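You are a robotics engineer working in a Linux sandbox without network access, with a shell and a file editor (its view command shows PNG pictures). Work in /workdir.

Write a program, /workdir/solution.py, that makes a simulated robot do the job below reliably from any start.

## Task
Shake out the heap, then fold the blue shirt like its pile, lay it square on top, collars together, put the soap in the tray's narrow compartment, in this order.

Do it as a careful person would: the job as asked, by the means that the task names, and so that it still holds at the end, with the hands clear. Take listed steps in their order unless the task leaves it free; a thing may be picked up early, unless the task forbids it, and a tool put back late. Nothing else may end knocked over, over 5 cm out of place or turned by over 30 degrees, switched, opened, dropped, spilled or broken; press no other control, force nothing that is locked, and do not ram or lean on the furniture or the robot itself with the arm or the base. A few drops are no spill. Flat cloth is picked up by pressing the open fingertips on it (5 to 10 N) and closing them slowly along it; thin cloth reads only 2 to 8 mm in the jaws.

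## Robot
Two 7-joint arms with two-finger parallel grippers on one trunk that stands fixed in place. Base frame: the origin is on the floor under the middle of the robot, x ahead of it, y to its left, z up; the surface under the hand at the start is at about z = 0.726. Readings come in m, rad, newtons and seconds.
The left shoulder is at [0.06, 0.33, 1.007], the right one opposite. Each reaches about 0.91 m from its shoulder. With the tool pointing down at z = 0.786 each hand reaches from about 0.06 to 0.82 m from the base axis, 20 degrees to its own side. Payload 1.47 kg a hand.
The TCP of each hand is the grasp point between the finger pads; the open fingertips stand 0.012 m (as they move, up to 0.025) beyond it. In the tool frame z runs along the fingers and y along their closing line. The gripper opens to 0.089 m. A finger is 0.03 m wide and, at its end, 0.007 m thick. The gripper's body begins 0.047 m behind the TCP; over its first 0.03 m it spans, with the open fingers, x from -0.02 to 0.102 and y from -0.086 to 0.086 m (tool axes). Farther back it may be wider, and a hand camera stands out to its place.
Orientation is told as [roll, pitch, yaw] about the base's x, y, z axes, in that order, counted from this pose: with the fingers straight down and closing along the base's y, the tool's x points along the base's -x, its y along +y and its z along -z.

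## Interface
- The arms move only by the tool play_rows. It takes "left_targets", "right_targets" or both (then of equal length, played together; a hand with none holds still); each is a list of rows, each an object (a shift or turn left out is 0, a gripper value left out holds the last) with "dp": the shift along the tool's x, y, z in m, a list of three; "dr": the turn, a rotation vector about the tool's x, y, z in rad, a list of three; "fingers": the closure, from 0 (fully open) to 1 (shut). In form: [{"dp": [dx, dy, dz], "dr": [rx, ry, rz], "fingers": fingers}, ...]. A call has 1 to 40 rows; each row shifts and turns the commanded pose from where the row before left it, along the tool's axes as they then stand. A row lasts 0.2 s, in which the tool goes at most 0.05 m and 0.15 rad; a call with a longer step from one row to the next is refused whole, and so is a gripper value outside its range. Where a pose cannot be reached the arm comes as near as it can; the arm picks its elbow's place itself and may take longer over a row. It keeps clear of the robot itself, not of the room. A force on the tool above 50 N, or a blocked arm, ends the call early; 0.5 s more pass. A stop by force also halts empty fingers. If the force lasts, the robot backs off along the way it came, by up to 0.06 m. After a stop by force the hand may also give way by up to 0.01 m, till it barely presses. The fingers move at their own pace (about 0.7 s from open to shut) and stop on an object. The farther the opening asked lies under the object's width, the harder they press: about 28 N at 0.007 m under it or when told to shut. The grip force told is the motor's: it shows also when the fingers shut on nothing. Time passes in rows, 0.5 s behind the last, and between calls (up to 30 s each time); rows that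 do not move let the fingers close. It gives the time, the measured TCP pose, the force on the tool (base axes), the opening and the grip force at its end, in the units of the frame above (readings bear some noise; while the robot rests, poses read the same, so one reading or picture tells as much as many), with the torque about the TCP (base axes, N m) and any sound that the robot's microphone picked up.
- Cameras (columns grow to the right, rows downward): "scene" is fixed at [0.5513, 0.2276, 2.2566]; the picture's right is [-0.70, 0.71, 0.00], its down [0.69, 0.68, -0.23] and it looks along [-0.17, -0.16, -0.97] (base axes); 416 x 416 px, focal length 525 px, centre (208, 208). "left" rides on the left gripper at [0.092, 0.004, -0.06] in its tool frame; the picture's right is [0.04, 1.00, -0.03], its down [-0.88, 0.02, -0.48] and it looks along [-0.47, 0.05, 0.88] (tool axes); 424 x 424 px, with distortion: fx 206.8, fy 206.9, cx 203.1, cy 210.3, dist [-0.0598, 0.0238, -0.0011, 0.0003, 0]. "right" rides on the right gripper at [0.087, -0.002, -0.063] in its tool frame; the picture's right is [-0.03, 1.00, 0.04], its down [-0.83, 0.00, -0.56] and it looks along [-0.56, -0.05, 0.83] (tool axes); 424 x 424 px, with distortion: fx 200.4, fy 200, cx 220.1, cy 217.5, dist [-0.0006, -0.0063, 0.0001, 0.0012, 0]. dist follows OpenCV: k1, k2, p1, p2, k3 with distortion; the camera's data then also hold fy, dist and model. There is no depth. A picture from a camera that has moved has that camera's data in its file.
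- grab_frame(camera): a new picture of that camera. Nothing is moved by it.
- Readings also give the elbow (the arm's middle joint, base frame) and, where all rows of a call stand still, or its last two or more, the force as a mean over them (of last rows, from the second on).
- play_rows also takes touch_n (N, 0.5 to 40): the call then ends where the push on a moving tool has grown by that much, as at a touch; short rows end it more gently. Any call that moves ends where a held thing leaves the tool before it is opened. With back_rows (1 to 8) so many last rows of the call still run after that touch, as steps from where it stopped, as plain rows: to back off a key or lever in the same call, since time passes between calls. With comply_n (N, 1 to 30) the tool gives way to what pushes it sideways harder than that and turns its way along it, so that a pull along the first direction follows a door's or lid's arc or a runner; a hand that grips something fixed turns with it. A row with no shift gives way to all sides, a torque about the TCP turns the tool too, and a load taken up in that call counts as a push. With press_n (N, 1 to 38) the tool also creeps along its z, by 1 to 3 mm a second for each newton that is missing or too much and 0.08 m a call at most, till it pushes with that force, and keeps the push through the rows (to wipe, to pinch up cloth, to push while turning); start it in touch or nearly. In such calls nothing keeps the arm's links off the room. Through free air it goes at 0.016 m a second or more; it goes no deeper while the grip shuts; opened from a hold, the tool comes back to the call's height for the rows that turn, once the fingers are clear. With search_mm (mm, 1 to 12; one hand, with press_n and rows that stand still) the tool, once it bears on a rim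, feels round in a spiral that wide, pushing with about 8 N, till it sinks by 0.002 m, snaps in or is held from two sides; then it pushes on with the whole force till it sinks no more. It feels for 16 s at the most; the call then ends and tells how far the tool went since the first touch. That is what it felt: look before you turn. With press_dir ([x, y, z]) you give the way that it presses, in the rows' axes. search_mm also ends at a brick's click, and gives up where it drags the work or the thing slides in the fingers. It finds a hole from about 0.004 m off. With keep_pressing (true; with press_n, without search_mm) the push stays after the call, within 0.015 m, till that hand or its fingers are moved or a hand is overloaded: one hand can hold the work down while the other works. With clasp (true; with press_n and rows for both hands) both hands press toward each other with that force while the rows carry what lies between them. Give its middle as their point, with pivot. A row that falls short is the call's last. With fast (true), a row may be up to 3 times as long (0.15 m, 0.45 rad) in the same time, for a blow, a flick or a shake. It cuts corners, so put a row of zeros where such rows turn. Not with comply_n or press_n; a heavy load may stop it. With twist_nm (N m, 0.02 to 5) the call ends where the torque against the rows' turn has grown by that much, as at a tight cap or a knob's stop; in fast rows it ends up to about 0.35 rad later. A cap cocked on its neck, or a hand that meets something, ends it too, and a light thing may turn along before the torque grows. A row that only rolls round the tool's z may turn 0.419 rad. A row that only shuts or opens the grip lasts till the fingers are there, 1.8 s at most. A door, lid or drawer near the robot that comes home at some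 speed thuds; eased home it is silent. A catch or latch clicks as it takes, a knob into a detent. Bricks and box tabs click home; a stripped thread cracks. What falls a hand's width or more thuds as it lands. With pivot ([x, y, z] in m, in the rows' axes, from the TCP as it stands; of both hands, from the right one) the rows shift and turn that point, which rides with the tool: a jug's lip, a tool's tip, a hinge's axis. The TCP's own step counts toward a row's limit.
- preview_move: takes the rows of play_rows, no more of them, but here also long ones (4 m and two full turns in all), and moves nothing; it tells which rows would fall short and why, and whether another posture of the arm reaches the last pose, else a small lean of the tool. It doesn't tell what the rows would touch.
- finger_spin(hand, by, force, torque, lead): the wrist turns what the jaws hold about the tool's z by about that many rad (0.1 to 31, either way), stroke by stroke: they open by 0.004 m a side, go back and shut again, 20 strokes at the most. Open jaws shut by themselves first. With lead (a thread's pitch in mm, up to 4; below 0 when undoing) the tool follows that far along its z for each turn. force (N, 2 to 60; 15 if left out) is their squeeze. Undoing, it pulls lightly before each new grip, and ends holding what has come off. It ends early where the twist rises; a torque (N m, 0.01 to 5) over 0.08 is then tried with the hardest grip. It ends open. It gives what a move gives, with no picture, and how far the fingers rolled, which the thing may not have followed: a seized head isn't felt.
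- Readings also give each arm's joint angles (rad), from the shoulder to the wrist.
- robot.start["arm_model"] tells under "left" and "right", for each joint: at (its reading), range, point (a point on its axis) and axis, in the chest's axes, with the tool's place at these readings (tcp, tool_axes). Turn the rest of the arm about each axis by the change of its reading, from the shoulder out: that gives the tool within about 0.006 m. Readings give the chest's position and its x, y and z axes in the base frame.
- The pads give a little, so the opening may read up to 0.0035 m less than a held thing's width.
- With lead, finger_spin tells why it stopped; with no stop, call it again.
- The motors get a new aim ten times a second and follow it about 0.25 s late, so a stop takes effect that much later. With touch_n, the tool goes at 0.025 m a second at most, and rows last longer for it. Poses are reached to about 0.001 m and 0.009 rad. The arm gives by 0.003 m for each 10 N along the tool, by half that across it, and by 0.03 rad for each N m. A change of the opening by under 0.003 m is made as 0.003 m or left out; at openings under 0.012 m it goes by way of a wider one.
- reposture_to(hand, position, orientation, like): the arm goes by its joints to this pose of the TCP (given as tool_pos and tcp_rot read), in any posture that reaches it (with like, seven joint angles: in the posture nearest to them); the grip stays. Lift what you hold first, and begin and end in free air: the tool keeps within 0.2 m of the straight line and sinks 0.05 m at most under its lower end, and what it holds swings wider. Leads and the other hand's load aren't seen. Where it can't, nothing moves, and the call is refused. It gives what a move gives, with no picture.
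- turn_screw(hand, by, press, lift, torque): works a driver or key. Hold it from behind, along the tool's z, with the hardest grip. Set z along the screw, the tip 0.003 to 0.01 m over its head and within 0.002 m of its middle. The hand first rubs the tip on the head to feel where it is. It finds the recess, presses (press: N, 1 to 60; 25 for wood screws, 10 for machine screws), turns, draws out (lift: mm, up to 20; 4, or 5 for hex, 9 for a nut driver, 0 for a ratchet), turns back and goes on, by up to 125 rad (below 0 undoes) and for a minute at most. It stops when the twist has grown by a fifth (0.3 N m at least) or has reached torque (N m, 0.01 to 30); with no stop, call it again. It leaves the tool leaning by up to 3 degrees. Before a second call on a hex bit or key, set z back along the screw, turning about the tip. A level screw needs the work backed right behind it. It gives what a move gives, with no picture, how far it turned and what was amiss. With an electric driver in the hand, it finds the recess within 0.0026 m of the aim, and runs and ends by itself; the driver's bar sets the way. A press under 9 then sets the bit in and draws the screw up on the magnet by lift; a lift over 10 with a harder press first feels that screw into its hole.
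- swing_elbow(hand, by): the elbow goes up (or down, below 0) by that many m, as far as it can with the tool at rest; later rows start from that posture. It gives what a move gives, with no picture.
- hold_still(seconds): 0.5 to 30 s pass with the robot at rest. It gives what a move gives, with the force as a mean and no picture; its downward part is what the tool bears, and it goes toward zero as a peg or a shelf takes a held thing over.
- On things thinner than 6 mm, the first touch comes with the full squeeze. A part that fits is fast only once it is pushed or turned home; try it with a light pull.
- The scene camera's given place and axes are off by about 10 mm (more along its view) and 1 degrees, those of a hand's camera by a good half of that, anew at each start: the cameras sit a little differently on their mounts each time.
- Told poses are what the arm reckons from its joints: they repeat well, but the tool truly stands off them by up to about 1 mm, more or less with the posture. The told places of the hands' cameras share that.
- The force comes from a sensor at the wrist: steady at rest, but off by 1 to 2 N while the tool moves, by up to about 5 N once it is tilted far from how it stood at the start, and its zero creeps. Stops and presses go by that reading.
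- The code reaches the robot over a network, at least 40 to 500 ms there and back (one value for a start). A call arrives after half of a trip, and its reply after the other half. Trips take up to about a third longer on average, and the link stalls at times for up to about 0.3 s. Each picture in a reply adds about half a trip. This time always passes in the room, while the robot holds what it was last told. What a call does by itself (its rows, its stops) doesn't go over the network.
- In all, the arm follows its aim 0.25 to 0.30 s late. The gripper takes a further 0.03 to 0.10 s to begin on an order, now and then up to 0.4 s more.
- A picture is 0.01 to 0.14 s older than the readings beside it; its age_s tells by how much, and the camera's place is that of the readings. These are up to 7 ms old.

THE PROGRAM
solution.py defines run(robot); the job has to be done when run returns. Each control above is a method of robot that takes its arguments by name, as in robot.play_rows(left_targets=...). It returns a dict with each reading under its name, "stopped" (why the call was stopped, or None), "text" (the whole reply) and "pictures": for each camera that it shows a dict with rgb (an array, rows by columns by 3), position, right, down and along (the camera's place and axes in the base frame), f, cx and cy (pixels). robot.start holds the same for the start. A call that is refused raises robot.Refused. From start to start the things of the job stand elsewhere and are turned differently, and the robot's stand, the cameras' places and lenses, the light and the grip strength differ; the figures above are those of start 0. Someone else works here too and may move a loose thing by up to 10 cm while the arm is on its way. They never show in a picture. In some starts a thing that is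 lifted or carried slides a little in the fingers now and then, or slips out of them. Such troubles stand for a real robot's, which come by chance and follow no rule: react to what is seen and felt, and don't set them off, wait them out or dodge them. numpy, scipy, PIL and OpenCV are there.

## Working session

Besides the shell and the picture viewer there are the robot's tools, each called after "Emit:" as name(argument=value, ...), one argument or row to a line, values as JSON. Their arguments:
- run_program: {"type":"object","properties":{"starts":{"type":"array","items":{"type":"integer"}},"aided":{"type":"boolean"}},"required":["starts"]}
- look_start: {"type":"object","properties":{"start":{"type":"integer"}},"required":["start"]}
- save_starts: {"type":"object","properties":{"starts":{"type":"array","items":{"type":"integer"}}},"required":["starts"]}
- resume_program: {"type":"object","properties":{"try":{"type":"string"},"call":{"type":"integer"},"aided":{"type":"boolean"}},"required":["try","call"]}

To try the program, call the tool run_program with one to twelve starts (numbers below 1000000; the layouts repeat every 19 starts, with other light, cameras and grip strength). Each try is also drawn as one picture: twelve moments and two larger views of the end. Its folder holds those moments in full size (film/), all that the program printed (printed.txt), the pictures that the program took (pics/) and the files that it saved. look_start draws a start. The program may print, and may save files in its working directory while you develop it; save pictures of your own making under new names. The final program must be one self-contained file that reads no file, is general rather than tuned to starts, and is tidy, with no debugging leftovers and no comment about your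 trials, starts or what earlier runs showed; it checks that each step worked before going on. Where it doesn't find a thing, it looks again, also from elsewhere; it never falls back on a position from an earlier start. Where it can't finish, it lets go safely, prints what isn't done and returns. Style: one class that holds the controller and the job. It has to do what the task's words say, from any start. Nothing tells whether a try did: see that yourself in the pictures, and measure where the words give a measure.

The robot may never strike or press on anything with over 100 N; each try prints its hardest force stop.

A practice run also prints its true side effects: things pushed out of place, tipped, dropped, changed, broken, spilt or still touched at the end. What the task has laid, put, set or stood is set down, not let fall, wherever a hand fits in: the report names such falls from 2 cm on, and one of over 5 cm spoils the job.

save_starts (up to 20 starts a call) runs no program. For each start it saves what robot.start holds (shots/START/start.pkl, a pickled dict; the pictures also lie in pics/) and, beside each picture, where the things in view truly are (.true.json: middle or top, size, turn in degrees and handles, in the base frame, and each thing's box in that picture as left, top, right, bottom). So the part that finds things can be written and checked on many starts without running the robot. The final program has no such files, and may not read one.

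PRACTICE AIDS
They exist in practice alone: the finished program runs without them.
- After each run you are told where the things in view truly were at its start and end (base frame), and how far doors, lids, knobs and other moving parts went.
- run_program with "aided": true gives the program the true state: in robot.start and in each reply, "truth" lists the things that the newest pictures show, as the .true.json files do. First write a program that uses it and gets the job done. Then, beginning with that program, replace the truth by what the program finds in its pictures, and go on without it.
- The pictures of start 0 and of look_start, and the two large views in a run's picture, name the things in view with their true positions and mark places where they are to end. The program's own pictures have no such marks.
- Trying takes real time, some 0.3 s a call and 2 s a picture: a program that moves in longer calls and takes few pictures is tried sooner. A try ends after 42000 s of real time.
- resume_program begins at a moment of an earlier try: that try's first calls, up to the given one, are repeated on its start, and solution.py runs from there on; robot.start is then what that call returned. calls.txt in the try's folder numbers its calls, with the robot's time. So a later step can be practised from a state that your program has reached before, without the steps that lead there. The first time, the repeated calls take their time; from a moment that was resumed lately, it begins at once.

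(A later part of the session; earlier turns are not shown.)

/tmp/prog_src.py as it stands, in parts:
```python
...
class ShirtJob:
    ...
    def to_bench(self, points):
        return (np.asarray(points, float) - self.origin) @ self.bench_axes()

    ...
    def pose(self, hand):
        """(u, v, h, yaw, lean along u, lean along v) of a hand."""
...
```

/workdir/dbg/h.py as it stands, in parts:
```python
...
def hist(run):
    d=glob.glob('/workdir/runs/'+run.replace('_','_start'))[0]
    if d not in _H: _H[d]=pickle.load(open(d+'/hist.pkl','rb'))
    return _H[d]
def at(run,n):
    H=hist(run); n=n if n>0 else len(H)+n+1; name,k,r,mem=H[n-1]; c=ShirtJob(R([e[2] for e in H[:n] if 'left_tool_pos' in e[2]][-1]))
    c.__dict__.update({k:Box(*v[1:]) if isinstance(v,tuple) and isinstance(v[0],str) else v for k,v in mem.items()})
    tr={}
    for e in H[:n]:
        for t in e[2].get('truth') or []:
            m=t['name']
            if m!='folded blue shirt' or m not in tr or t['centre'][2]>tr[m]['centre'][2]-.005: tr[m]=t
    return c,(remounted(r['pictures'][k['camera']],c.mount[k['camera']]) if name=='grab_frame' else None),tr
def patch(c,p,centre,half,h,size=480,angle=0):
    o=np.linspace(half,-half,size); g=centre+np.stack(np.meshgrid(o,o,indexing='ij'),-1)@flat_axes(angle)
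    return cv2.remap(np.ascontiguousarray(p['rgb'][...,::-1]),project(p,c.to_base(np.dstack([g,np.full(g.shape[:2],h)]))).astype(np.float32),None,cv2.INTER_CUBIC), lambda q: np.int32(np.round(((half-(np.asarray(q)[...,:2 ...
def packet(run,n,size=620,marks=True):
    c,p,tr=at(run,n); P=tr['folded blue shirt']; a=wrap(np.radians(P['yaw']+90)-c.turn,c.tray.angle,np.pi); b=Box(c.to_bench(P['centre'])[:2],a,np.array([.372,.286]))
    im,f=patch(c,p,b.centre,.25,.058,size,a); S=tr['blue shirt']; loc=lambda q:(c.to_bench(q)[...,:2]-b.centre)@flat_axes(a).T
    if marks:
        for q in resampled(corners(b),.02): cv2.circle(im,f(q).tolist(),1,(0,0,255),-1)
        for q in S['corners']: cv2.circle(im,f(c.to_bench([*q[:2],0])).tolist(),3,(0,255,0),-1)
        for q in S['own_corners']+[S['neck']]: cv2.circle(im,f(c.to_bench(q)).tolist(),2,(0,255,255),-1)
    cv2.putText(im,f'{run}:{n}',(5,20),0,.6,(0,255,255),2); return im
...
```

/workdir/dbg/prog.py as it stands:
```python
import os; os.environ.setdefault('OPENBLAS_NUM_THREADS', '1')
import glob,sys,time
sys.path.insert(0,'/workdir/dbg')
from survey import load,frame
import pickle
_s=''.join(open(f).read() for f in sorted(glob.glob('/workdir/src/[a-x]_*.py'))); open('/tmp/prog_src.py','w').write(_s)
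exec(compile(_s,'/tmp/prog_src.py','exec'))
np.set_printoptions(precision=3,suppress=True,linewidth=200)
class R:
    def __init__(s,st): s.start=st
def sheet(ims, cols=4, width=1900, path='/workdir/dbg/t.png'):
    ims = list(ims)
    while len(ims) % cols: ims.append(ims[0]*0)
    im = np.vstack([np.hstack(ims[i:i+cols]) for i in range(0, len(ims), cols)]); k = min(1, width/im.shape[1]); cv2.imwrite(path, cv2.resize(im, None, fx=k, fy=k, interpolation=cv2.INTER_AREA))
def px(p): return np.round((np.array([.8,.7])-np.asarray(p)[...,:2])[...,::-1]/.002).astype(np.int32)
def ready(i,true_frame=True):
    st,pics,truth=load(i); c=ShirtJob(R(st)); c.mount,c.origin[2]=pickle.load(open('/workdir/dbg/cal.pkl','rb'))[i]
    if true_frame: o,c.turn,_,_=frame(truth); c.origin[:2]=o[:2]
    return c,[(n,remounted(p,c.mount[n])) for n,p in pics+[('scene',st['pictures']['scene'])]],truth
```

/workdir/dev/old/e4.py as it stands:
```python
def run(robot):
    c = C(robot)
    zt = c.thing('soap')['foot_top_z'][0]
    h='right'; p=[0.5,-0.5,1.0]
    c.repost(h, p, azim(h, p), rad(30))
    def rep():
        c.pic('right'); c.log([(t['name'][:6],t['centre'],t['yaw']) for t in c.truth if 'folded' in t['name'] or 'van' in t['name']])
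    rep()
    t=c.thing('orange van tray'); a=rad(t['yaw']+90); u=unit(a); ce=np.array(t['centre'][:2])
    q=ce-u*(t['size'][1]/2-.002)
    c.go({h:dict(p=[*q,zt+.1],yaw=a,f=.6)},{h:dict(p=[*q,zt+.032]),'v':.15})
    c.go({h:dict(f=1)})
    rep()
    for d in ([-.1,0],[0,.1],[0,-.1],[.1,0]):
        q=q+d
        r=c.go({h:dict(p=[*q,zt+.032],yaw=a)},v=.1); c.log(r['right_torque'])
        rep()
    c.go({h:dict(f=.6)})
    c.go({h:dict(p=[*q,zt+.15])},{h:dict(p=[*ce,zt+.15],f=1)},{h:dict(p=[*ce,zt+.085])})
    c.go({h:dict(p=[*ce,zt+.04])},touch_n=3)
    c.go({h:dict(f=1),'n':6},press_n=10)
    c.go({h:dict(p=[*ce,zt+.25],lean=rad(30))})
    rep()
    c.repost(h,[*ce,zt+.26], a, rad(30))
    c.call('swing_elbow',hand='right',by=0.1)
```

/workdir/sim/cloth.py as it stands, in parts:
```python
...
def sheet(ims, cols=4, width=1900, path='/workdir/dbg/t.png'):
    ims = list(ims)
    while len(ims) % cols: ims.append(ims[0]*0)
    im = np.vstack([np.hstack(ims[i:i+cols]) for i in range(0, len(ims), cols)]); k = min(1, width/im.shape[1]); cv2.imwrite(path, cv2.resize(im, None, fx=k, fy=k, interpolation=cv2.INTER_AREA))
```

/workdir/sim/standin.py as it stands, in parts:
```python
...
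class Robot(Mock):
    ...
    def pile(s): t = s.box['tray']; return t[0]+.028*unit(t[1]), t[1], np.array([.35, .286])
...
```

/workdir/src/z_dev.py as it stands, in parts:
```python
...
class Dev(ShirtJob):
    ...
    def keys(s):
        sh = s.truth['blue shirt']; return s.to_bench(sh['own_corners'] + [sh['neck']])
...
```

View /workdir/dbg/t.png

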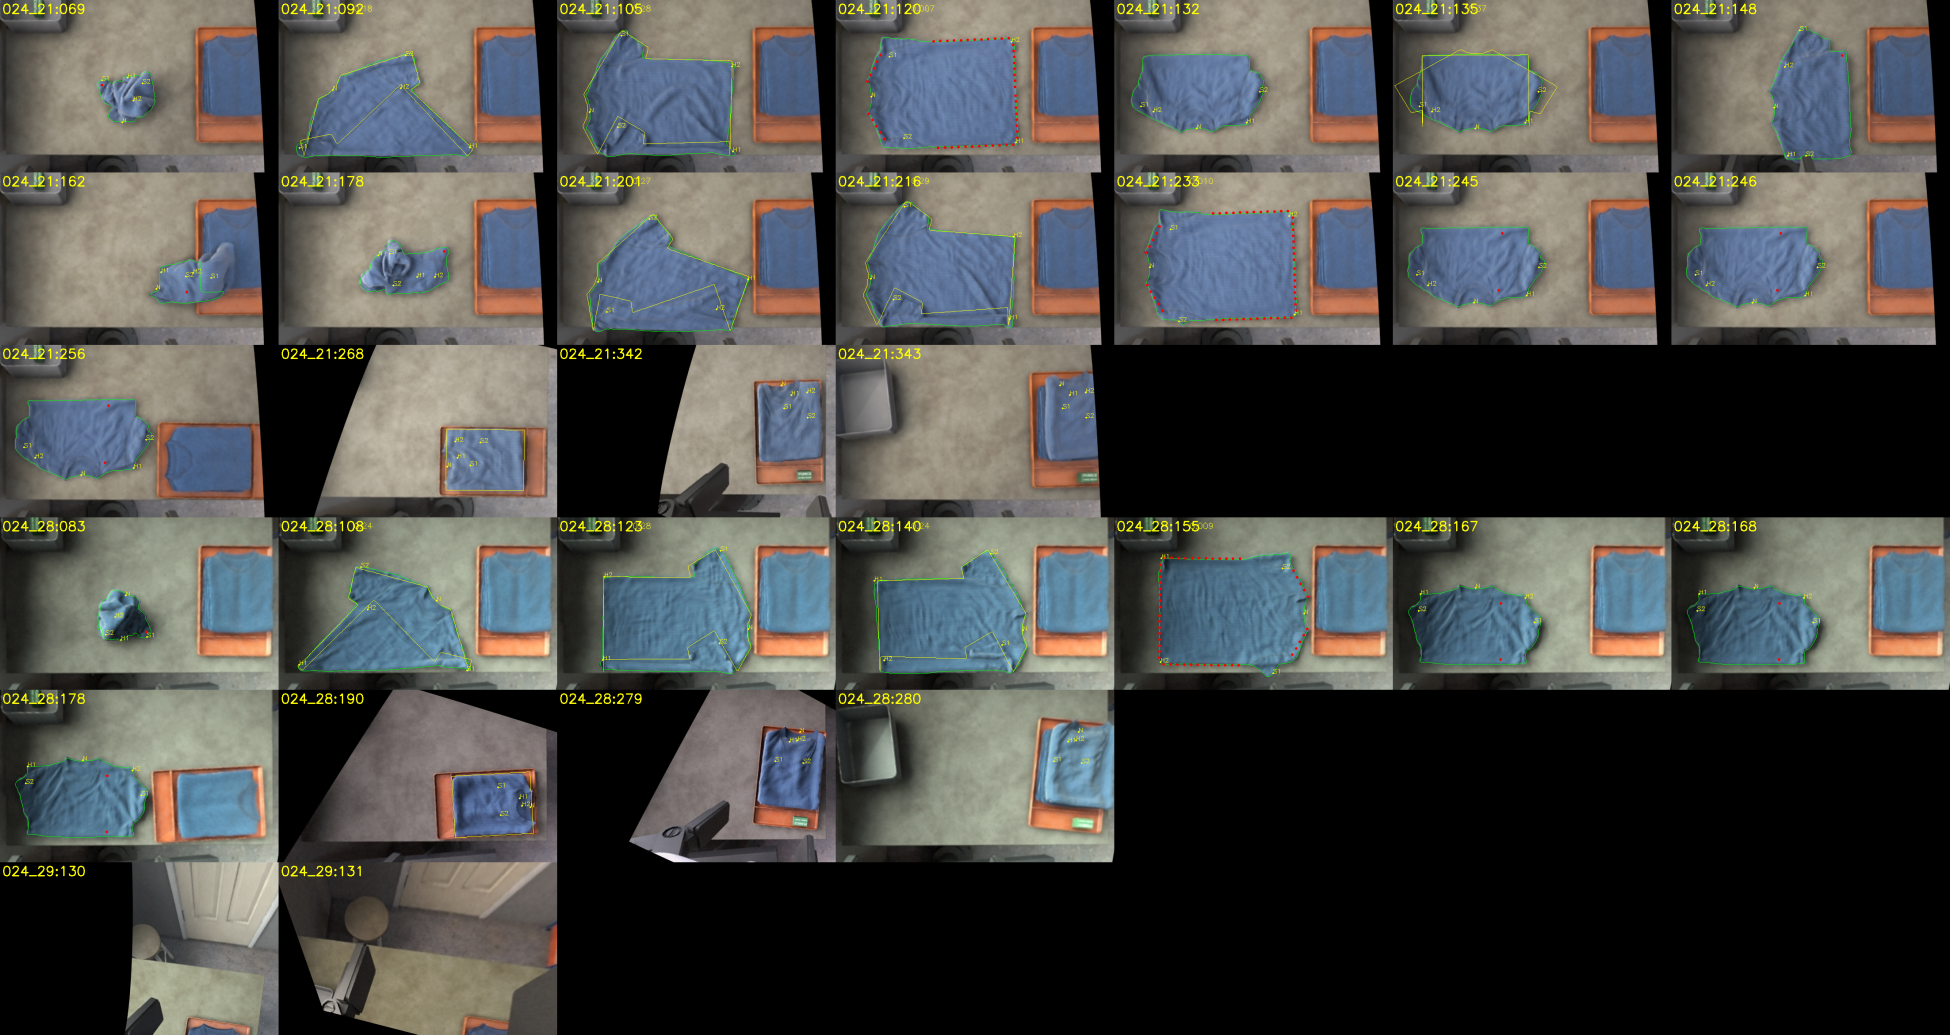

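```bash
cd /workdir; ./lg 024_29 0 36 | cut -c1-200; echo; ./lg 024_28 22 84 | cut -c1-180; echo;  ./lg 024_28 190 280 | cut -c1-180; cd dbg; python3 h.py 3 024_21:268 024_21:272 024_21:342 024_28:190 024_28:194 024_28:279
```

```text
[1] survey/reposture 6s t=3.8 r:[.158 -.411 .541] w=88.7 [. -.8 1.5]
[2] pic right work/survey .12
 find_tray Box(centre=([.5 , -.505]), angle=(.0624188117670057), size=([.095, .333]))
[3] survey/reposture 5s t=7.0 r:[.248 -.412 .346] w=88.7 [-.1 -.8 2.1]
[4] survey/reposture 9s t=11.6 l:[.09 .171 .56] w=88.7 [.4 -.1 -.6]
[5] pic left work/survey .12
[6] pic right work/survey .12
[7] survey/reposture 6s t=15.2 r:[.215 -.197 .381] w=88.7 [.6 -1.3 1.6]
[8] survey/reposture 5s t=17.8 l:[.23 .142 .365] w=88.7 [. .3 -.4]
[9] pic left work/survey .12
[10] pic right work/survey .12
[11] survey/reposture 4s t=20.4 r:[.119 -.223 .426] w=88.7 [.2 -.9 2.]
[12] survey/reposture 4s t=23.0 l:[.243 .318 .383] w=88.7 [.7 -.5 -.3]
[13] pic left work/survey .12
[14] pic right work/survey .12
[15] survey/reposture 3s t=24.9 r:[.069 -.306 .538] w=88.7 [-.3 -.9 1.9]
[16] survey/reposture 3s t=26.9 l:[.148 .484 .498] w=88.7 [.5 -. -.5]
[17] pic left work/survey .12
[18] pic right work/survey .12
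[19] pic scene work/survey .12
 find_tray None
[21] pic right locate_tray/look_at .12
 find_tray None
[23] pic right locate_tray/look_at .12
 find_tray Box(centre=([.058, -.325]), angle=(-.27392808919364287), size=([.04 , .294]))
[25] pic right locate_tray/look_at .12
 find_tray None
[27] pic right locate_tray/look_at .12
 find_tray None
LET GO the tray with the pile is not found
[28] let_go/let_go 2s t=42.8 l:[.209 .548 .488] w=88.7 [.4 . -.3] r:[.026 -.27 .537] w=88.7 [-.2 -1. 2.1]
[29] let_go/let_go 2s t=43.9 l:[.209 .548 .488] w=88.7 [.5 -.6 -.5] r:[.026 -.27 .537] w=88.7 [-.1 -1. 2.1]
[32] survey/reposture 2s t=48.8 r:[.042 -.274 .537] w=88.7 [-.2 -.8 1.8]
[33] pic right work/survey .12
 find_tray None
[34] survey/reposture 4s t=51.0 r:[-.018 -.365 .536] w=88.7 [-.3 -.9 1.8]
[35] pic right work/survey .12
 find_tray None
[36] survey/reposture 4s t=53.4 r:[.056 -.206 .538] w=88.7 [-.3 -1. 1.9]

[25] pic left put_basket/look_at .12
[27] pic left put_basket/look_at .12
 find_basket (Box(centre=([.422, .47]), angle=(.12000000000000077), size=([.297, .219])), (.07800000000000001))
[29] put_basket/move_basket 1s t=46.6 l:[.361 .352 .085] w=50.0 [.3 .4 .4]
[30] put_basket/move_basket 1s t=48.6 l:[.362 .353 .05] w=50.0 [.4 .2 -.3]
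[31] put_basket/move_basket 1s t=49.9 l:[.362 .353 .05] w=2.8 [-.1 .8 .1]
[32] put_basket/move_basket 2s t=50.8 l:[.355 .358 .051] w=2.8 [.2 -.1 -.4]
[33] put_basket/move_basket 1s t=52.0 l:[.355 .358 .053] w=40.0 [-.1 .1 .]
[34] put_basket/move_basket 1s t=53.7 l:[.324 .358 .152] w=88.8 [.2 .1 .3]
[36] pic left put_basket/look_at .12
[38] pic left put_basket/look_at .12
 find_basket (Box(centre=([.43 , .469]), angle=(6.661338147750939e-16), size=([.3 , .222])), (.07800000000000001))
[40] pic left locate_soap/look_at .12
 find_soap Box(centre=([.159, .382]), angle=(1.8157750060567805), size=([.075, .046]))
[42] pic left locate_soap/look_at .12
 find_soap Box(centre=([.159, .382]), angle=(1.8370484034233607), size=([.074, .046]))
[44] clear_bench/carry_soap 1s t=65.5 l:[.159 .382 .034] w=72.0 [-.2 -. -.6]
[45] clear_bench/carry_soap 1s t=67.0 row 1 (left hand): TOUCH l:[.159 .382 .023] w=72.0 [-.4 -. 1.7]
LET GO stopped in row 1 (left hand): TOUCH ommanded pose now lies on the row's line, as far along as the tool got
[46] let_go/let_go 1s t=68.1 l:[.159 .382 .022] w=88.8 [-.2 .1 .3] r:[.164 -.355 .541] w=88.8 [-.1 -.4 .2]
[47] let_go/let_go 1s t=69.5 l:[.159 .381 .201] w=88.8 [-.4 .2 -.2] r:[.164 -.355 .541] w=88.8 [-.1 -.4 .]
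[50] pic left locate_soap/look_at .12
 find_soap Box(centre=([.102, .412]), angle=(1.8313987069078395), size=([.076, .047]))
[52] pic left locate_soap/look_at .12
 find_soap Box(centre=([.102, .412]), angle=(1.8313987069078395), size=([.075, .047]))
[54] clear_bench/carry_soap 1s t=79.6 l:[.101 .412 .035] w=72.0 [-.5 .1 -.1]
[55] clear_bench/carry_soap 1s t=81.2 l:[.102 .412 .01] w=72.0 [-.4 -.3 -.2]
[56] clear_bench/carry_soap 1s t=82.4 l:[.102 .412 .01] w=42.0 [-.3 -. -.1]
[57] clear_bench/carry_soap 5s t=86.2 l:[.39 .471 .031] w=42.0 [.1 .2 -1.2]
[58] clear_bench/carry_soap 2s t=87.8 row 1 (left hand): TOUCH l:[.39 .47 .014] w=41.6 [.4 -.1 .]
[59] clear_bench/carry_soap 1s t=88.8 l:[.39 .47 .014] w=53.2 [-.1 -.2 .1]
[60] clear_bench/carry_soap 1s t=90.9 l:[.39 .47 .154] w=88.8 [-.4 .1 .]
[62] pic left locate_soap/look_at .12
 find_soap Box(centre=([.39, .47]), angle=(.0), size=([.072, .044]))
[64] pic left put_basket/look_at .12
[66] pic left put_basket/look_at .12
 find_basket (Box(centre=([.429, .468]), angle=(6.661338147750939e-16), size=([.297, .222])), (.07800000000000001))
[68] put_basket/move_basket 1s t=102.0 l:[.356 .358 .086] w=50.0 [.5 .4 .1]
[69] put_basket/move_basket 1s t=104.1 l:[.356 .357 .049] w=50.0 [.2 .1 .2]
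[70] put_basket/move_basket 1s t=105.3 l:[.356 .357 .049] w=2.8 [.4 . .4]
[71] put_basket/move_basket 4s t=108.0 l:[.623 .359 .051] w=2.8 [-.5 .4 .2]
[72] put_basket/move_basket 1s t=109.3 l:[.625 .359 .053] w=40.0 [-. .4 .5]
[73] put_basket/move_basket 1s t=110.9 l:[.595 .358 .153] w=88.8 [-.1 -.2 .2]
[75] pic left put_basket/look_at .12
[77] pic left put_basket/look_at .12
 find_basket (Box(centre=([.667, .47]), angle=(6.661338147750939e-16), size=([.243, .219])), (.07800000000000001))
[79] clear_bench/feel_bench 1s t=118.0 l:[.2 .42 .012] w=11.6 [-.3 -.1 .1]
[80] clear_bench/feel_bench 2s t=120.0 row 8 (left hand): TOUCH l:[.2 .42 .002] w=11.6 [-.3 -. -.2]
[81] clear_bench/feel_bench 1s t=121.9 l:[.199 .419 .15] w=88.8 [-.2 -.1 -.1]
[83] pic left spread_shirt/locate_shirt .12

[190] pic right stack_shirt/check_packet .27
[192] pic right check_packet/look_at .27
[194] pic right check_packet/look_at .27
NECK .77 True
[196] pic right locate_tray/look_at .27
 find_tray Box(centre=([.182, -.301]), angle=(-1.515297822344246), size=([.492, .321]))
 find_pile Box(centre=([.18 , -.333]), angle=(-1.5291537501532235), size=([.375, .284]))
[198] put_tray/turn_tray 1s t=371.0 r:[.169 -.058 .02] w=88.8 [. -.6 -.1]
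[199] put_tray/turn_tray 3s t=372.6 r:[.169 -.058 -.005] w=88.8 [-. -.7 .1]
[200] put_tray/turn_tray 66s t=378.4 r:[.076 -.413 -.004] w=89.2 [-1.2 2.4 -.1]
[201] put_tray/turn_tray 4s t=379.6 r:[.075 -.412 -.004] w=89.6 [-.3 3.9 1.5]
[202] put_tray/turn_tray 3s t=382.1 r:[.075 -.413 .147] w=88.8 [-.1 -.5 -.4]
[204] pic right locate_tray/look_at .27
 find_tray Box(centre=([.288, -.39]), angle=(-.3901369875720133), size=([.492, .321]))
 find_pile Box(centre=([.323, -.404]), angle=(-.38610070062388924), size=([.366, .294]))
[206] put_tray/turn_tray 1s t=388.8 r:[.063 -.296 .02] w=88.8 [. -.6 .]
[207] put_tray/turn_tray 2s t=390.7 row 1 (right hand): TOUCH r:[.065 -.297 -.001] w=89.2 [-.9 1.1 2.2]
LET GO stopped in row 1 (right hand): TOUCH ommanded pose now lies on the row's line, as far along as the tool got
[208] let_go/let_go 2s t=391.5 l:[.091 .169 .559] w=88.4 [.3 .1 .2] r:[.064 -.297 -.001] w=89.2 [-.5 1.3 2.7]
[209] let_go/let_go 9s t=393.1 l:[.091 .169 .559] w=88.4 [.2 .3 -.1] r:[.065 -.297 .199] w=88.8 [-.3 -.7 -.3]
[211] pic right locate_tray/look_at .27
 find_tray Box(centre=([.288, -.39]), angle=(-.38617739966328357), size=([.492, .321]))
 find_pile Box(centre=([.324, -.405]), angle=(-.3868756805011022), size=([.366, .297]))
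[213] put_tray/turn_tray 1s t=399.5 r:[.063 -.298 .021] w=88.8 [-. -.7 -.2]
[214] put_tray/turn_tray 2s t=401.1 r:[.064 -.297 -.002] w=89.6 [.8 3.1 6.2]
[215] put_tray/turn_tray 39s t=405.0 row 17 (right hand): the force on the tool passed its limit at 76 N (the readin r:[.072 -.4 -.007] w=89.2 [-.3 -.8 .6]
[216] put_tray/turn_tray 4s t=406.2 r:[.074 -.401 -.007] w=89.2 [-1.6 -3.4 10.7]
[217] put_tray/turn_tray 1s t=407.6 r:[.072 -.399 .142] w=88.8 [-.1 -.6 -.4]
[219] pic right locate_tray/look_at .27
 find_tray Box(centre=([.311, -.415]), angle=(-.09868836104090273), size=([.492, .321]))
 find_pile Box(centre=([.35 , -.419]), angle=(-.09275630287080594), size=([.364, .294]))
[221] pic left put_basket/look_at .27
[223] pic left put_basket/look_at .27
 find_basket (Box(centre=([.667, .469]), angle=(.020000000000000684), size=([.243, .219])), (.07800000000000001))
[225] put_basket/move_basket 1s t=417.9 l:[.622 .359 .085] w=49.6 [-.3 .3 .5]
[226] put_basket/move_basket 2s t=420.7 l:[.623 .36 .05] w=49.6 [.1 .1 .3]
[227] put_basket/move_basket 1s t=421.9 l:[.623 .36 .049] w=3.2 [.8 -.4 .]
[228] put_basket/move_basket 4s t=424.6 l:[.355 .356 .052] w=2.8 [.6 -.1 -.8]
[229] put_basket/move_basket 1s t=426.0 l:[.355 .357 .052] w=40.0 [-. .1 .2]
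[230] put_basket/move_basket 1s t=427.6 l:[.325 .357 .152] w=88.4 [-.1 -. .1]
[232] pic left put_basket/look_at .27
[234] pic left put_basket/look_at .27
 find_basket (Box(centre=([.43 , .465]), angle=(6.661338147750939e-16), size=([.3 , .219])), (.07800000000000001))
[236] pic left locate_soap/look_at .27
 find_soap Box(centre=([.403, .476]), angle=(-.08314135922923827), size=([.075, .047]))
[238] store_soap/carry_soap 1s t=437.4 l:[.403 .475 .036] w=71.6 [-.6 -. .]
[239] store_soap/carry_soap 1s t=439.2 l:[.403 .476 .01] w=71.6 [-.4 .2 .1]
[240] store_soap/carry_soap 2s t=441.0 l:[.403 .476 .01] w=42.0 [-.3 .2 .]
[241] store_soap/carry_soap 4s t=444.4 l:[.191 .106 .033] w=42.0 [-.3 -.5 -.9]
[242] store_soap/carry_soap 2s t=446.4 row 1 (left hand): TOUCH l:[.189 .108 .006] w=42.0 [.5 -.7 .2]
[243] store_soap/carry_soap 1s t=447.4 l:[.189 .108 .006] w=54.0 [.1 -.3 .3]
[244] store_soap/carry_soap 2s t=450.1 l:[.189 .108 .145] w=88.8 [-.2 -. -.4]
[246] pic left locate_soap/look_at .27
 find_soap Box(centre=([.188, .108]), angle=(.0), size=([.072, .044]))
[248] pic right locate_tray/look_at .27
 find_tray Box(centre=([.311, -.415]), angle=(-.09922059378475512), size=([.492, .321]))
 find_pile Box(centre=([.351, -.42]), angle=(-.0985805030167547), size=([.365, .293]))
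[250] pic right locate_soap/look_at .27
 find_soap Box(centre=([.189, .107]), angle=(.0), size=([.07 , .046]))
[252] store_soap/carry_soap 1s t=460.5 r:[.189 .107 .034] w=72.0 [. -.3 .2]
[253] store_soap/carry_soap 1s t=462.1 r:[.189 .107 .01] w=72.0 [.4 -.4 .3]
[254] store_soap/carry_soap 1s t=463.3 r:[.189 .107 .011] w=43.6 [-.1 -.5 2.]
[255] store_soap/carry_soap 5s t=468.2 r:[.097 -.465 .032] w=43.6 [.3 -.6 -.8]
[256] store_soap/carry_soap 2s t=469.8 row 1 (right hand): TOUCH r:[.099 -.464 .015] w=43.6 [. -.3 -1.4]
[257] store_soap/carry_soap 2s t=470.8 r:[.099 -.465 .015] w=55.2 [2.1 -.4 -.7]
[258] store_soap/carry_soap 2s t=473.0 r:[.099 -.465 .155] w=88.8 [.2 -.5 -.1]
[260] pic right locate_soap/look_at .27
 find_soap Box(centre=([.097, -.465]), angle=(1.4601391871829597), size=([.067, .04]))
[263] pic left put_basket/look_at .27
[265] pic left put_basket/look_at .27
 find_basket (Box(centre=([.429, .467]), angle=(6.661338147750939e-16), size=([.297, .219])), (.07800000000000001))
[267] put_basket/move_basket 1s t=485.5 l:[.356 .358 .086] w=50.0 [. . -.2]
[268] put_basket/move_basket 1s t=487.5 l:[.355 .357 .05] w=50.0 [.1 . .2]
[269] put_basket/move_basket 1s t=488.7 l:[.355 .357 .05] w=2.8 [. . .1]
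[270] put_basket/move_basket 2s t=489.8 l:[.361 .352 .051] w=2.8 [.1 .4 -1.2]
[271] put_basket/move_basket 1s t=491.0 l:[.362 .352 .052] w=40.0 [.2 .3 .2]
[272] put_basket/move_basket 1s t=492.6 l:[.332 .352 .152] w=88.4 [.1 .3 .]
[274] pic left put_basket/look_at .27
[276] pic left put_basket/look_at .27
 find_basket (Box(centre=([.423, .469]), angle=(.12000000000000077), size=([.3 , .219])), (.07800000000000001))
[279] pic right experiment/look_at .27
[280] pic left run/experiment .27
```

View /workdir/dbg/t.png

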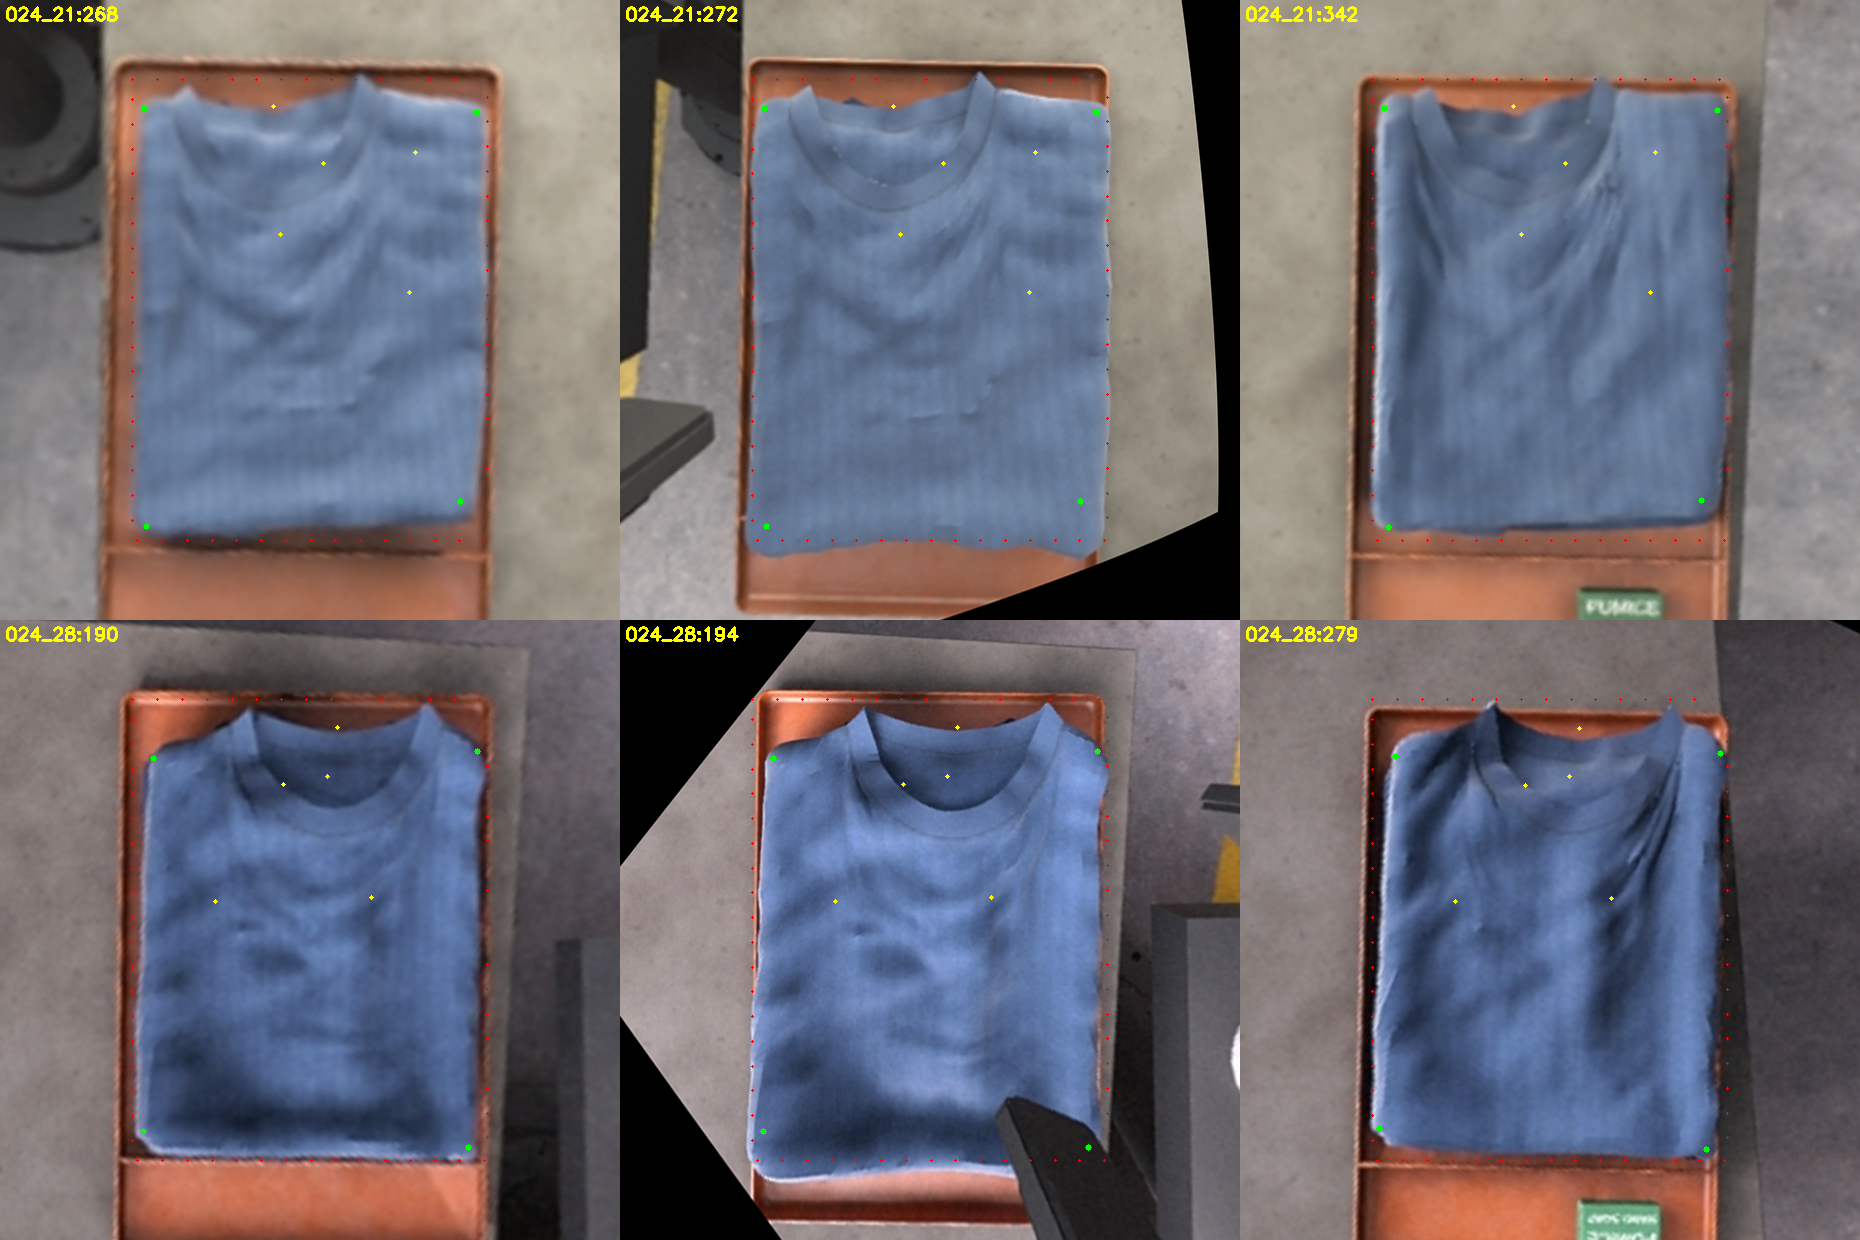

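```bash
cd /workdir; ./lg 024_28 168 190 | cut -c1-180; ./lg 024_21 246 290 | cut -c1-180; cd dbg; python3 - <<'E'
from h import *
H=hist('024_28')
print(at('024_28',215)[0].tray_home, at('024_21',215)[0].tray_home)
c=at('024_28',215)[0]; print(c.to_bench(c.shoulder['right']))
for n in (198,199,200,201,207,214,215,216):
    c=at('024_28',n)[0]; r=H[n-1][2]; print(n,c.pose('right'),np.array(r['right_joint angles']),c.to_bench(r['right_elbow']),r['right_torque'])
print(H[214][2]['text'][:700]); print(len(H[214][1]['right_targets']),H[214][1].keys()); print(np.array([x['dp']+x['dr'] for x in H[214][1]['right_targets']]))
ims=[]
for run,n in [('024_21',120),('024_21',132),('024_21',256),('024_28',155),('024_28',178),('024_21',233)]:
    c,p,tr=at(run,n); im,f=patch(c,p,np.array([.25,.2]),.38,.005,620); S=tr['blue shirt']; K=c.to_bench(S['own_corners']+[S['neck']]); print(run,n,K[:,:2].round(3).tolist(),c.pile.size)
    for q in K: cv2.circle(im,f(q).tolist(),2,(0,255,255),-1)
    ims.append(im[70:560])
sheet(ims,3)
E
```

```text
[168] pic left side_fold_line/locate_shirt .5
LINE [.058 .154] [.313 .152] -.030000000000000693
[169] pic right locate_tray/look_at .5
 find_tray Box(centre=([.32 , -.418]), angle=(-.015871641148545113), size=([.492, .321]))
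 find_pile Box(centre=([.351, -.419]), angle=(.0), size=([.346, .286]))
[171] put_tray/turn_tray 1s t=320.0 r:[.077 -.413 .02] w=88.4 [-.1 -.3 -.1]
[172] put_tray/turn_tray 1s t=321.6 r:[.078 -.415 -.004] w=88.4 [.1 -.2 .1]
[173] put_tray/turn_tray 12s t=327.9 r:[.17 -.058 -.003] w=89.2 [-6.8 -9.2 14.2]
[174] put_tray/turn_tray 10s t=329.1 r:[.175 -.057 -.005] w=88.4 [-.2 -.8 .1]
[175] put_tray/turn_tray 6s t=330.2 r:[.176 -.057 .145] w=88.4 [-.1 -.7 .1]
[177] pic right locate_tray/look_at .5
 find_tray Box(centre=([.181, -.293]), angle=(-1.5169269237561283), size=([.492, .321]))
 find_pile Box(centre=([.181, -.328]), angle=(-1.5148547555626406), size=([.355, .278]))
[178] pic left side_fold_line/locate_shirt .5
LINE [.058 .158] [.313 .156] -.02600000000000069
[181] fold_onto_pile/pinch 15s t=338.9 l:[.058 .158 .003] w=60.0 [. . 1.9] r:[.313 .156 .003] w=59.6 [-.1 -.4 .1]
[182] fold_onto_pile/pinch 10s t=339.7 l:[.059 .158 .001] w=60.0 [-.4 .5 4.4] r:[.313 .156 .001] w=59.6 [-.9 -1.3 3.]
[183] fold_onto_pile/pinch 11s t=340.5 l:[.059 .157 .001] w=60.4 [-1.1 .9 6.8] r:[.313 .156 .] w=60.0 [-1.3 -1.7 4.8]
[184] fold_onto_pile/pinch 51s t=343.6 l:[.058 .157 .028] w=6.8 [-. .3 -.5] r:[.314 .156 .027] w=6.8 [-.3 -.2 -.2]
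[185] stack_shirt/fold_onto_pile 65s t=347.8 l:[.074 -.18 .574] w=6.4 [.5 -2.2 .3] r:[.087 -.439 .575] w=6.4 [-.2 3.1 -.5]
[186] stack_shirt/fold_onto_pile 79s t=352.5 l:[.066 -.181 .073] w=6.4 [-.3 -1. .1] r:[.08 -.442 .074] w=6.4 [.6 1.1 -.4]
[187] fold_onto_pile/release 28s t=355.1 l:[.065 -.18 .213] w=88.4 [-.4 .1 .3] r:[.08 -.442 .214] w=88.8 [. -.2 -.1]
[190] pic right stack_shirt/check_packet .27
[246] pic left side_fold_line/locate_shirt .5
LINE [.167 .161] [.426 .146] -.044000000000000705
[247] pic right locate_tray/look_at .5
 find_tray Box(centre=([.315, -.414]), angle=(-2.220446049250313e-16), size=([.51 , .332]))
 find_pile Box(centre=([.347, -.417]), angle=(.012047610219895089), size=([.345, .28]))
[249] put_tray/turn_tray 1s t=518.7 r:[.063 -.415 .021] w=88.7 [-.5 . .5]
[250] put_tray/turn_tray 2s t=521.2 r:[.063 -.414 -.005] w=88.7 [.7 -.6 4.1]
[251] put_tray/turn_tray 6s t=525.3 r:[.174 -.577 -.005] w=89.3 [-2.9 .1 4.6]
[252] put_tray/turn_tray 1s t=526.6 r:[.174 -.576 -.006] w=88.7 [-.4 -.3 .9]
[253] put_tray/turn_tray 1s t=527.8 r:[.174 -.576 .144] w=88.7 [-.9 .1 .4]
[255] pic right locate_tray/look_at .5
 find_tray Box(centre=([.176, -.328]), angle=(1.5601584629786296), size=([.51 , .332]))
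 find_pile Box(centre=([.18 , -.293]), angle=(1.56232201504821), size=([.351, .275]))
[256] pic left side_fold_line/locate_shirt .5
LINE [.167 .166] [.426 .15] -.04600000000000071
[259] fold_onto_pile/pinch 8s t=537.5 l:[.167 .165 .003] w=59.6 [-.2 .2 1.3] r:[.425 .15 .008] w=59.9 [-.9 .2 .4]
[260] fold_onto_pile/pinch 10s t=538.4 l:[.167 .165 .001] w=59.6 [-.3 .4 2.9] r:[.426 .15 .005] w=59.9 [-.7 -.1 2.2]
[261] fold_onto_pile/pinch 11s t=539.2 l:[.167 .165 .] w=59.9 [-.9 1.2 5.8] r:[.426 .15 .004] w=60.5 [-1.6 -.7 4.9]
[262] fold_onto_pile/pinch 55s t=542.4 l:[.166 .165 .027] w=6.8 [.6 -.2 .9] r:[.426 .151 .032] w=7.2 [-1.1 .4 .9]
[263] stack_shirt/fold_onto_pile 65s t=546.7 l:[.081 -.179 .573] w=6.5 [1. -2.9 .] r:[.079 -.444 .571] w=6.8 [-.7 4. .]
[264] stack_shirt/fold_onto_pile 80s t=551.4 l:[.072 -.176 .073] w=6.5 [.3 -3.2 1.] r:[.068 -.446 .074] w=6.8 [-.3 2.9 .6]
[265] fold_onto_pile/release 37s t=554.0 l:[.073 -.175 .214] w=88.7 [.3 -. .8] r:[.069 -.447 .214] w=88.7 [-.7 .4 .7]
[268] pic right stack_shirt/check_packet .28
[270] pic right check_packet/look_at .28
[272] pic right check_packet/look_at .28
NECK .53 True
[274] pic right locate_tray/look_at .28
 find_tray Box(centre=([.175, -.326]), angle=(1.5604873633732543), size=([.51 , .332]))
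 find_pile Box(centre=([.183, -.286]), angle=(1.5707963267948966), size=([.38, .29]))
[276] put_tray/turn_tray 1s t=569.6 r:[.172 -.579 .02] w=88.7 [-.3 . 1.]
[277] put_tray/turn_tray 1s t=571.2 r:[.172 -.578 -.005] w=88.7 [-.5 -.1 1.1]
[278] put_tray/turn_tray 44s t=575.4 r:[.062 -.415 -.005] w=88.7 [-1.2 -1.7 .7]
[279] put_tray/turn_tray 6s t=576.6 r:[.062 -.415 -.005] w=88.7 [-.3 -.3 .7]
[280] put_tray/turn_tray 1s t=577.7 r:[.062 -.415 .144] w=88.7 [-.9 .4 .2]
[282] pic right locate_tray/look_at .28
 find_tray Box(centre=([.315, -.41]), angle=(.023525070939917736), size=([.51 , .332]))
 find_pile Box(centre=([.359, -.416]), angle=(.023995391430209567), size=([.372, .298]))
[284] pic left put_basket/look_at .28
[286] pic left put_basket/look_at .28
 find_basket (Box(centre=([.671, .464]), angle=(6.661338147750939e-16), size=([.243, .237])), (.08600000000000002))
[288] put_basket/move_basket 1s t=590.3 l:[.624 .347 .093] w=50.0 [.5 -1. 1.2]
[289] put_basket/move_basket 1s t=592.5 l:[.625 .345 .057] w=50.0 [-.3 -.1 .9]
[290] put_basket/move_basket 2s t=594.0 l:[.625 .345 .057] w=3.2 [-.2 -.5 1.2]
Box(centre=array([ 0.32 , -0.417]), angle=np.float64(-0.01435310669498202), size=array([0.492, 0.321])) Box(centre=array([ 0.315, -0.414]), angle=np.float64(-2.220446049250313e-16), size=array([0.51 , 0.332]))
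[-0.171 -0.222  0.273]
198 [ 0.169 -0.058  0.02  -2.215 -0.153 -0.201] [-0.056  0.248  0.475  2.346 -0.291  0.831  2.939] [-0.055 -0.194  0.546] [0.05, 0.01, -0.01]
199 [ 0.169 -0.058 -0.005 -2.214 -0.145 -0.196] [-0.033  0.312  0.443  2.356 -0.349  0.757  2.985] [-0.037 -0.193  0.537] [0.08, 0.01, -0.02]
200 [ 0.076 -0.413 -0.004 -0.351  0.216 -0.077] [ 0.384 -0.091 -1.134  2.993  0.241 -0.03  -0.565] [-0.153 -0.266  0.567] [0.05, -0.04, -0.12]
201 [ 0.075 -0.412 -0.004 -0.712  0.218 -0.077] [ 0.412 -0.087 -1.117  2.986  0.403 -0.03  -0.323] [-0.151 -0.264  0.567] [-0.02, 0.08, 0.1]
207 [ 0.065 -0.297 -0.001 -1.086 -0.085 -0.148] [-0.243 -0.173 -0.089  2.971 -0.447  0.429  1.251] [-0.17  -0.227  0.571] [0.13, -0.08, 0.07]
214 [ 0.064 -0.297 -0.002 -1.081 -0.081 -0.147] [-0.251 -0.171 -0.086  2.974 -0.45   0.417  1.246] [-0.17  -0.227  0.571] [0.34, -0.26, 0.06]
215 [ 0.072 -0.4   -0.007 -0.49   0.165 -0.061] [ 0.056 -0.07  -0.791  2.993  0.124  0.03  -0.288] [-0.149 -0.256  0.568] [0.08, -0.04, -0.03]
216 [ 0.074 -0.401 -0.007 -0.85   0.163 -0.069] [-0.035 -0.058 -0.67   2.986  0.188  0.028  0.035] [-0.145 -0.253  0.568] [-0.19, 0.5, 0.04]
t: 405.0
left_tool_pos: [0.3387, 0.0395, 1.3142]
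left_tcp_rot: [-0.002, 0.576, 3.057]
left_wrist_force: [-0.3, 0.1, 0.0]
left_torque: [0.0, 0.0, -0.03]
left_gripper_width: 0.0884
left_finger_force: 0.1
left_joint angles: [0.855, -0.349, 0.159, 1.553, -0.4, 1.571, 0.855]
left_elbow: [0.0201, 0.3642, 1.3001]
right_tool_pos: [0.2836, -0.526, 0.7509]
right_tcp_rot: [-0.024, 0.174, 2.568]
right_wrist_force: [-0.4, -0.8, 0.6]
right_torque: [0.08, -0.04, -0.03]
right_gripper_width: 0.0892
right_finger_force: 0.6
right_joint angles: [0.056, -0.07, -0.791, 2.993, 0.124, 0.03, -0.288]
right_elbow: [0.0791, -0.366, 1.3019]
right joints allow a turn about the tool's z of: [3.665, -3.84]
chest position: 
17 dict_keys(['right_targets'])
[[ 0.     0.001  0.001  0.016 -0.017 -0.122]
 [ 0.     0.001  0.001  0.017 -0.014 -0.122]
 [ 0.     0.001  0.001  0.019 -0.012 -0.122]
 [ 0.005  0.006  0.001  0.016  0.001 -0.027]
 [ 0.005  0.006  0.001  0.016  0.004 -0.026]
 [ 0.005  0.007  0.     0.016  0.006 -0.026]
 [ 0.005  0.007  0.     0.016  0.009 -0.026]
 [ 0.005  0.007  0.     0.015  0.012 -0.026]
 [ 0.005  0.007  0.     0.014  0.015 -0.026]
 [ 0.005  0.007  0.     0.012  0.017 -0.026]
 [ 0.005  0.007  0.     0.011  0.019 -0.026]
 [ 0.005  0.007  0.     0.009  0.021 -0.026]
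 [ 0.005  0.007  0.     0.007  0.023 -0.026]
 [ 0.004  0.007  0.001  0.005  0.025 -0.026]
 [ 0.004  0.007  0.001  0.003  0.027 -0.027]
 [ 0.004  0.007  0.001  0.001  0.028 -0.027]
 [ 0.004  0.007  0.001 -0.001  0.029 -0.027]]
024_21 120 [[0.056, -0.173], [0.512, -0.154], [0.445, 0.398], [0.077, 0.332], [0.264, 0.479]] [0.345 0.281]
024_21 132 [[0.145, 0.042], [0.196, 0.463], [0.221, 0.52], [0.286, -0.018], [0.12, 0.268]] [0.345 0.281]
024_21 256 [[0.144, 0.035], [0.19, 0.482], [0.238, 0.533], [0.272, -0.02], [0.112, 0.273]] [0.351 0.275]
024_28 155 [[0.516, 0.428], [0.045, 0.432], [-0.004, -0.079], [0.469, -0.119], [0.266, -0.218]] [0.347 0.287]
024_28 178 [[0.353, 0.516], [0.337, 0.042], [0.224, 0.002], [0.278, 0.524], [0.382, 0.266]] [0.355 0.278]
024_21 233 [[0.057, -0.174], [0.504, -0.149], [0.443, 0.385], [0.027, 0.348], [0.273, 0.48]] [0.345 0.281]
```

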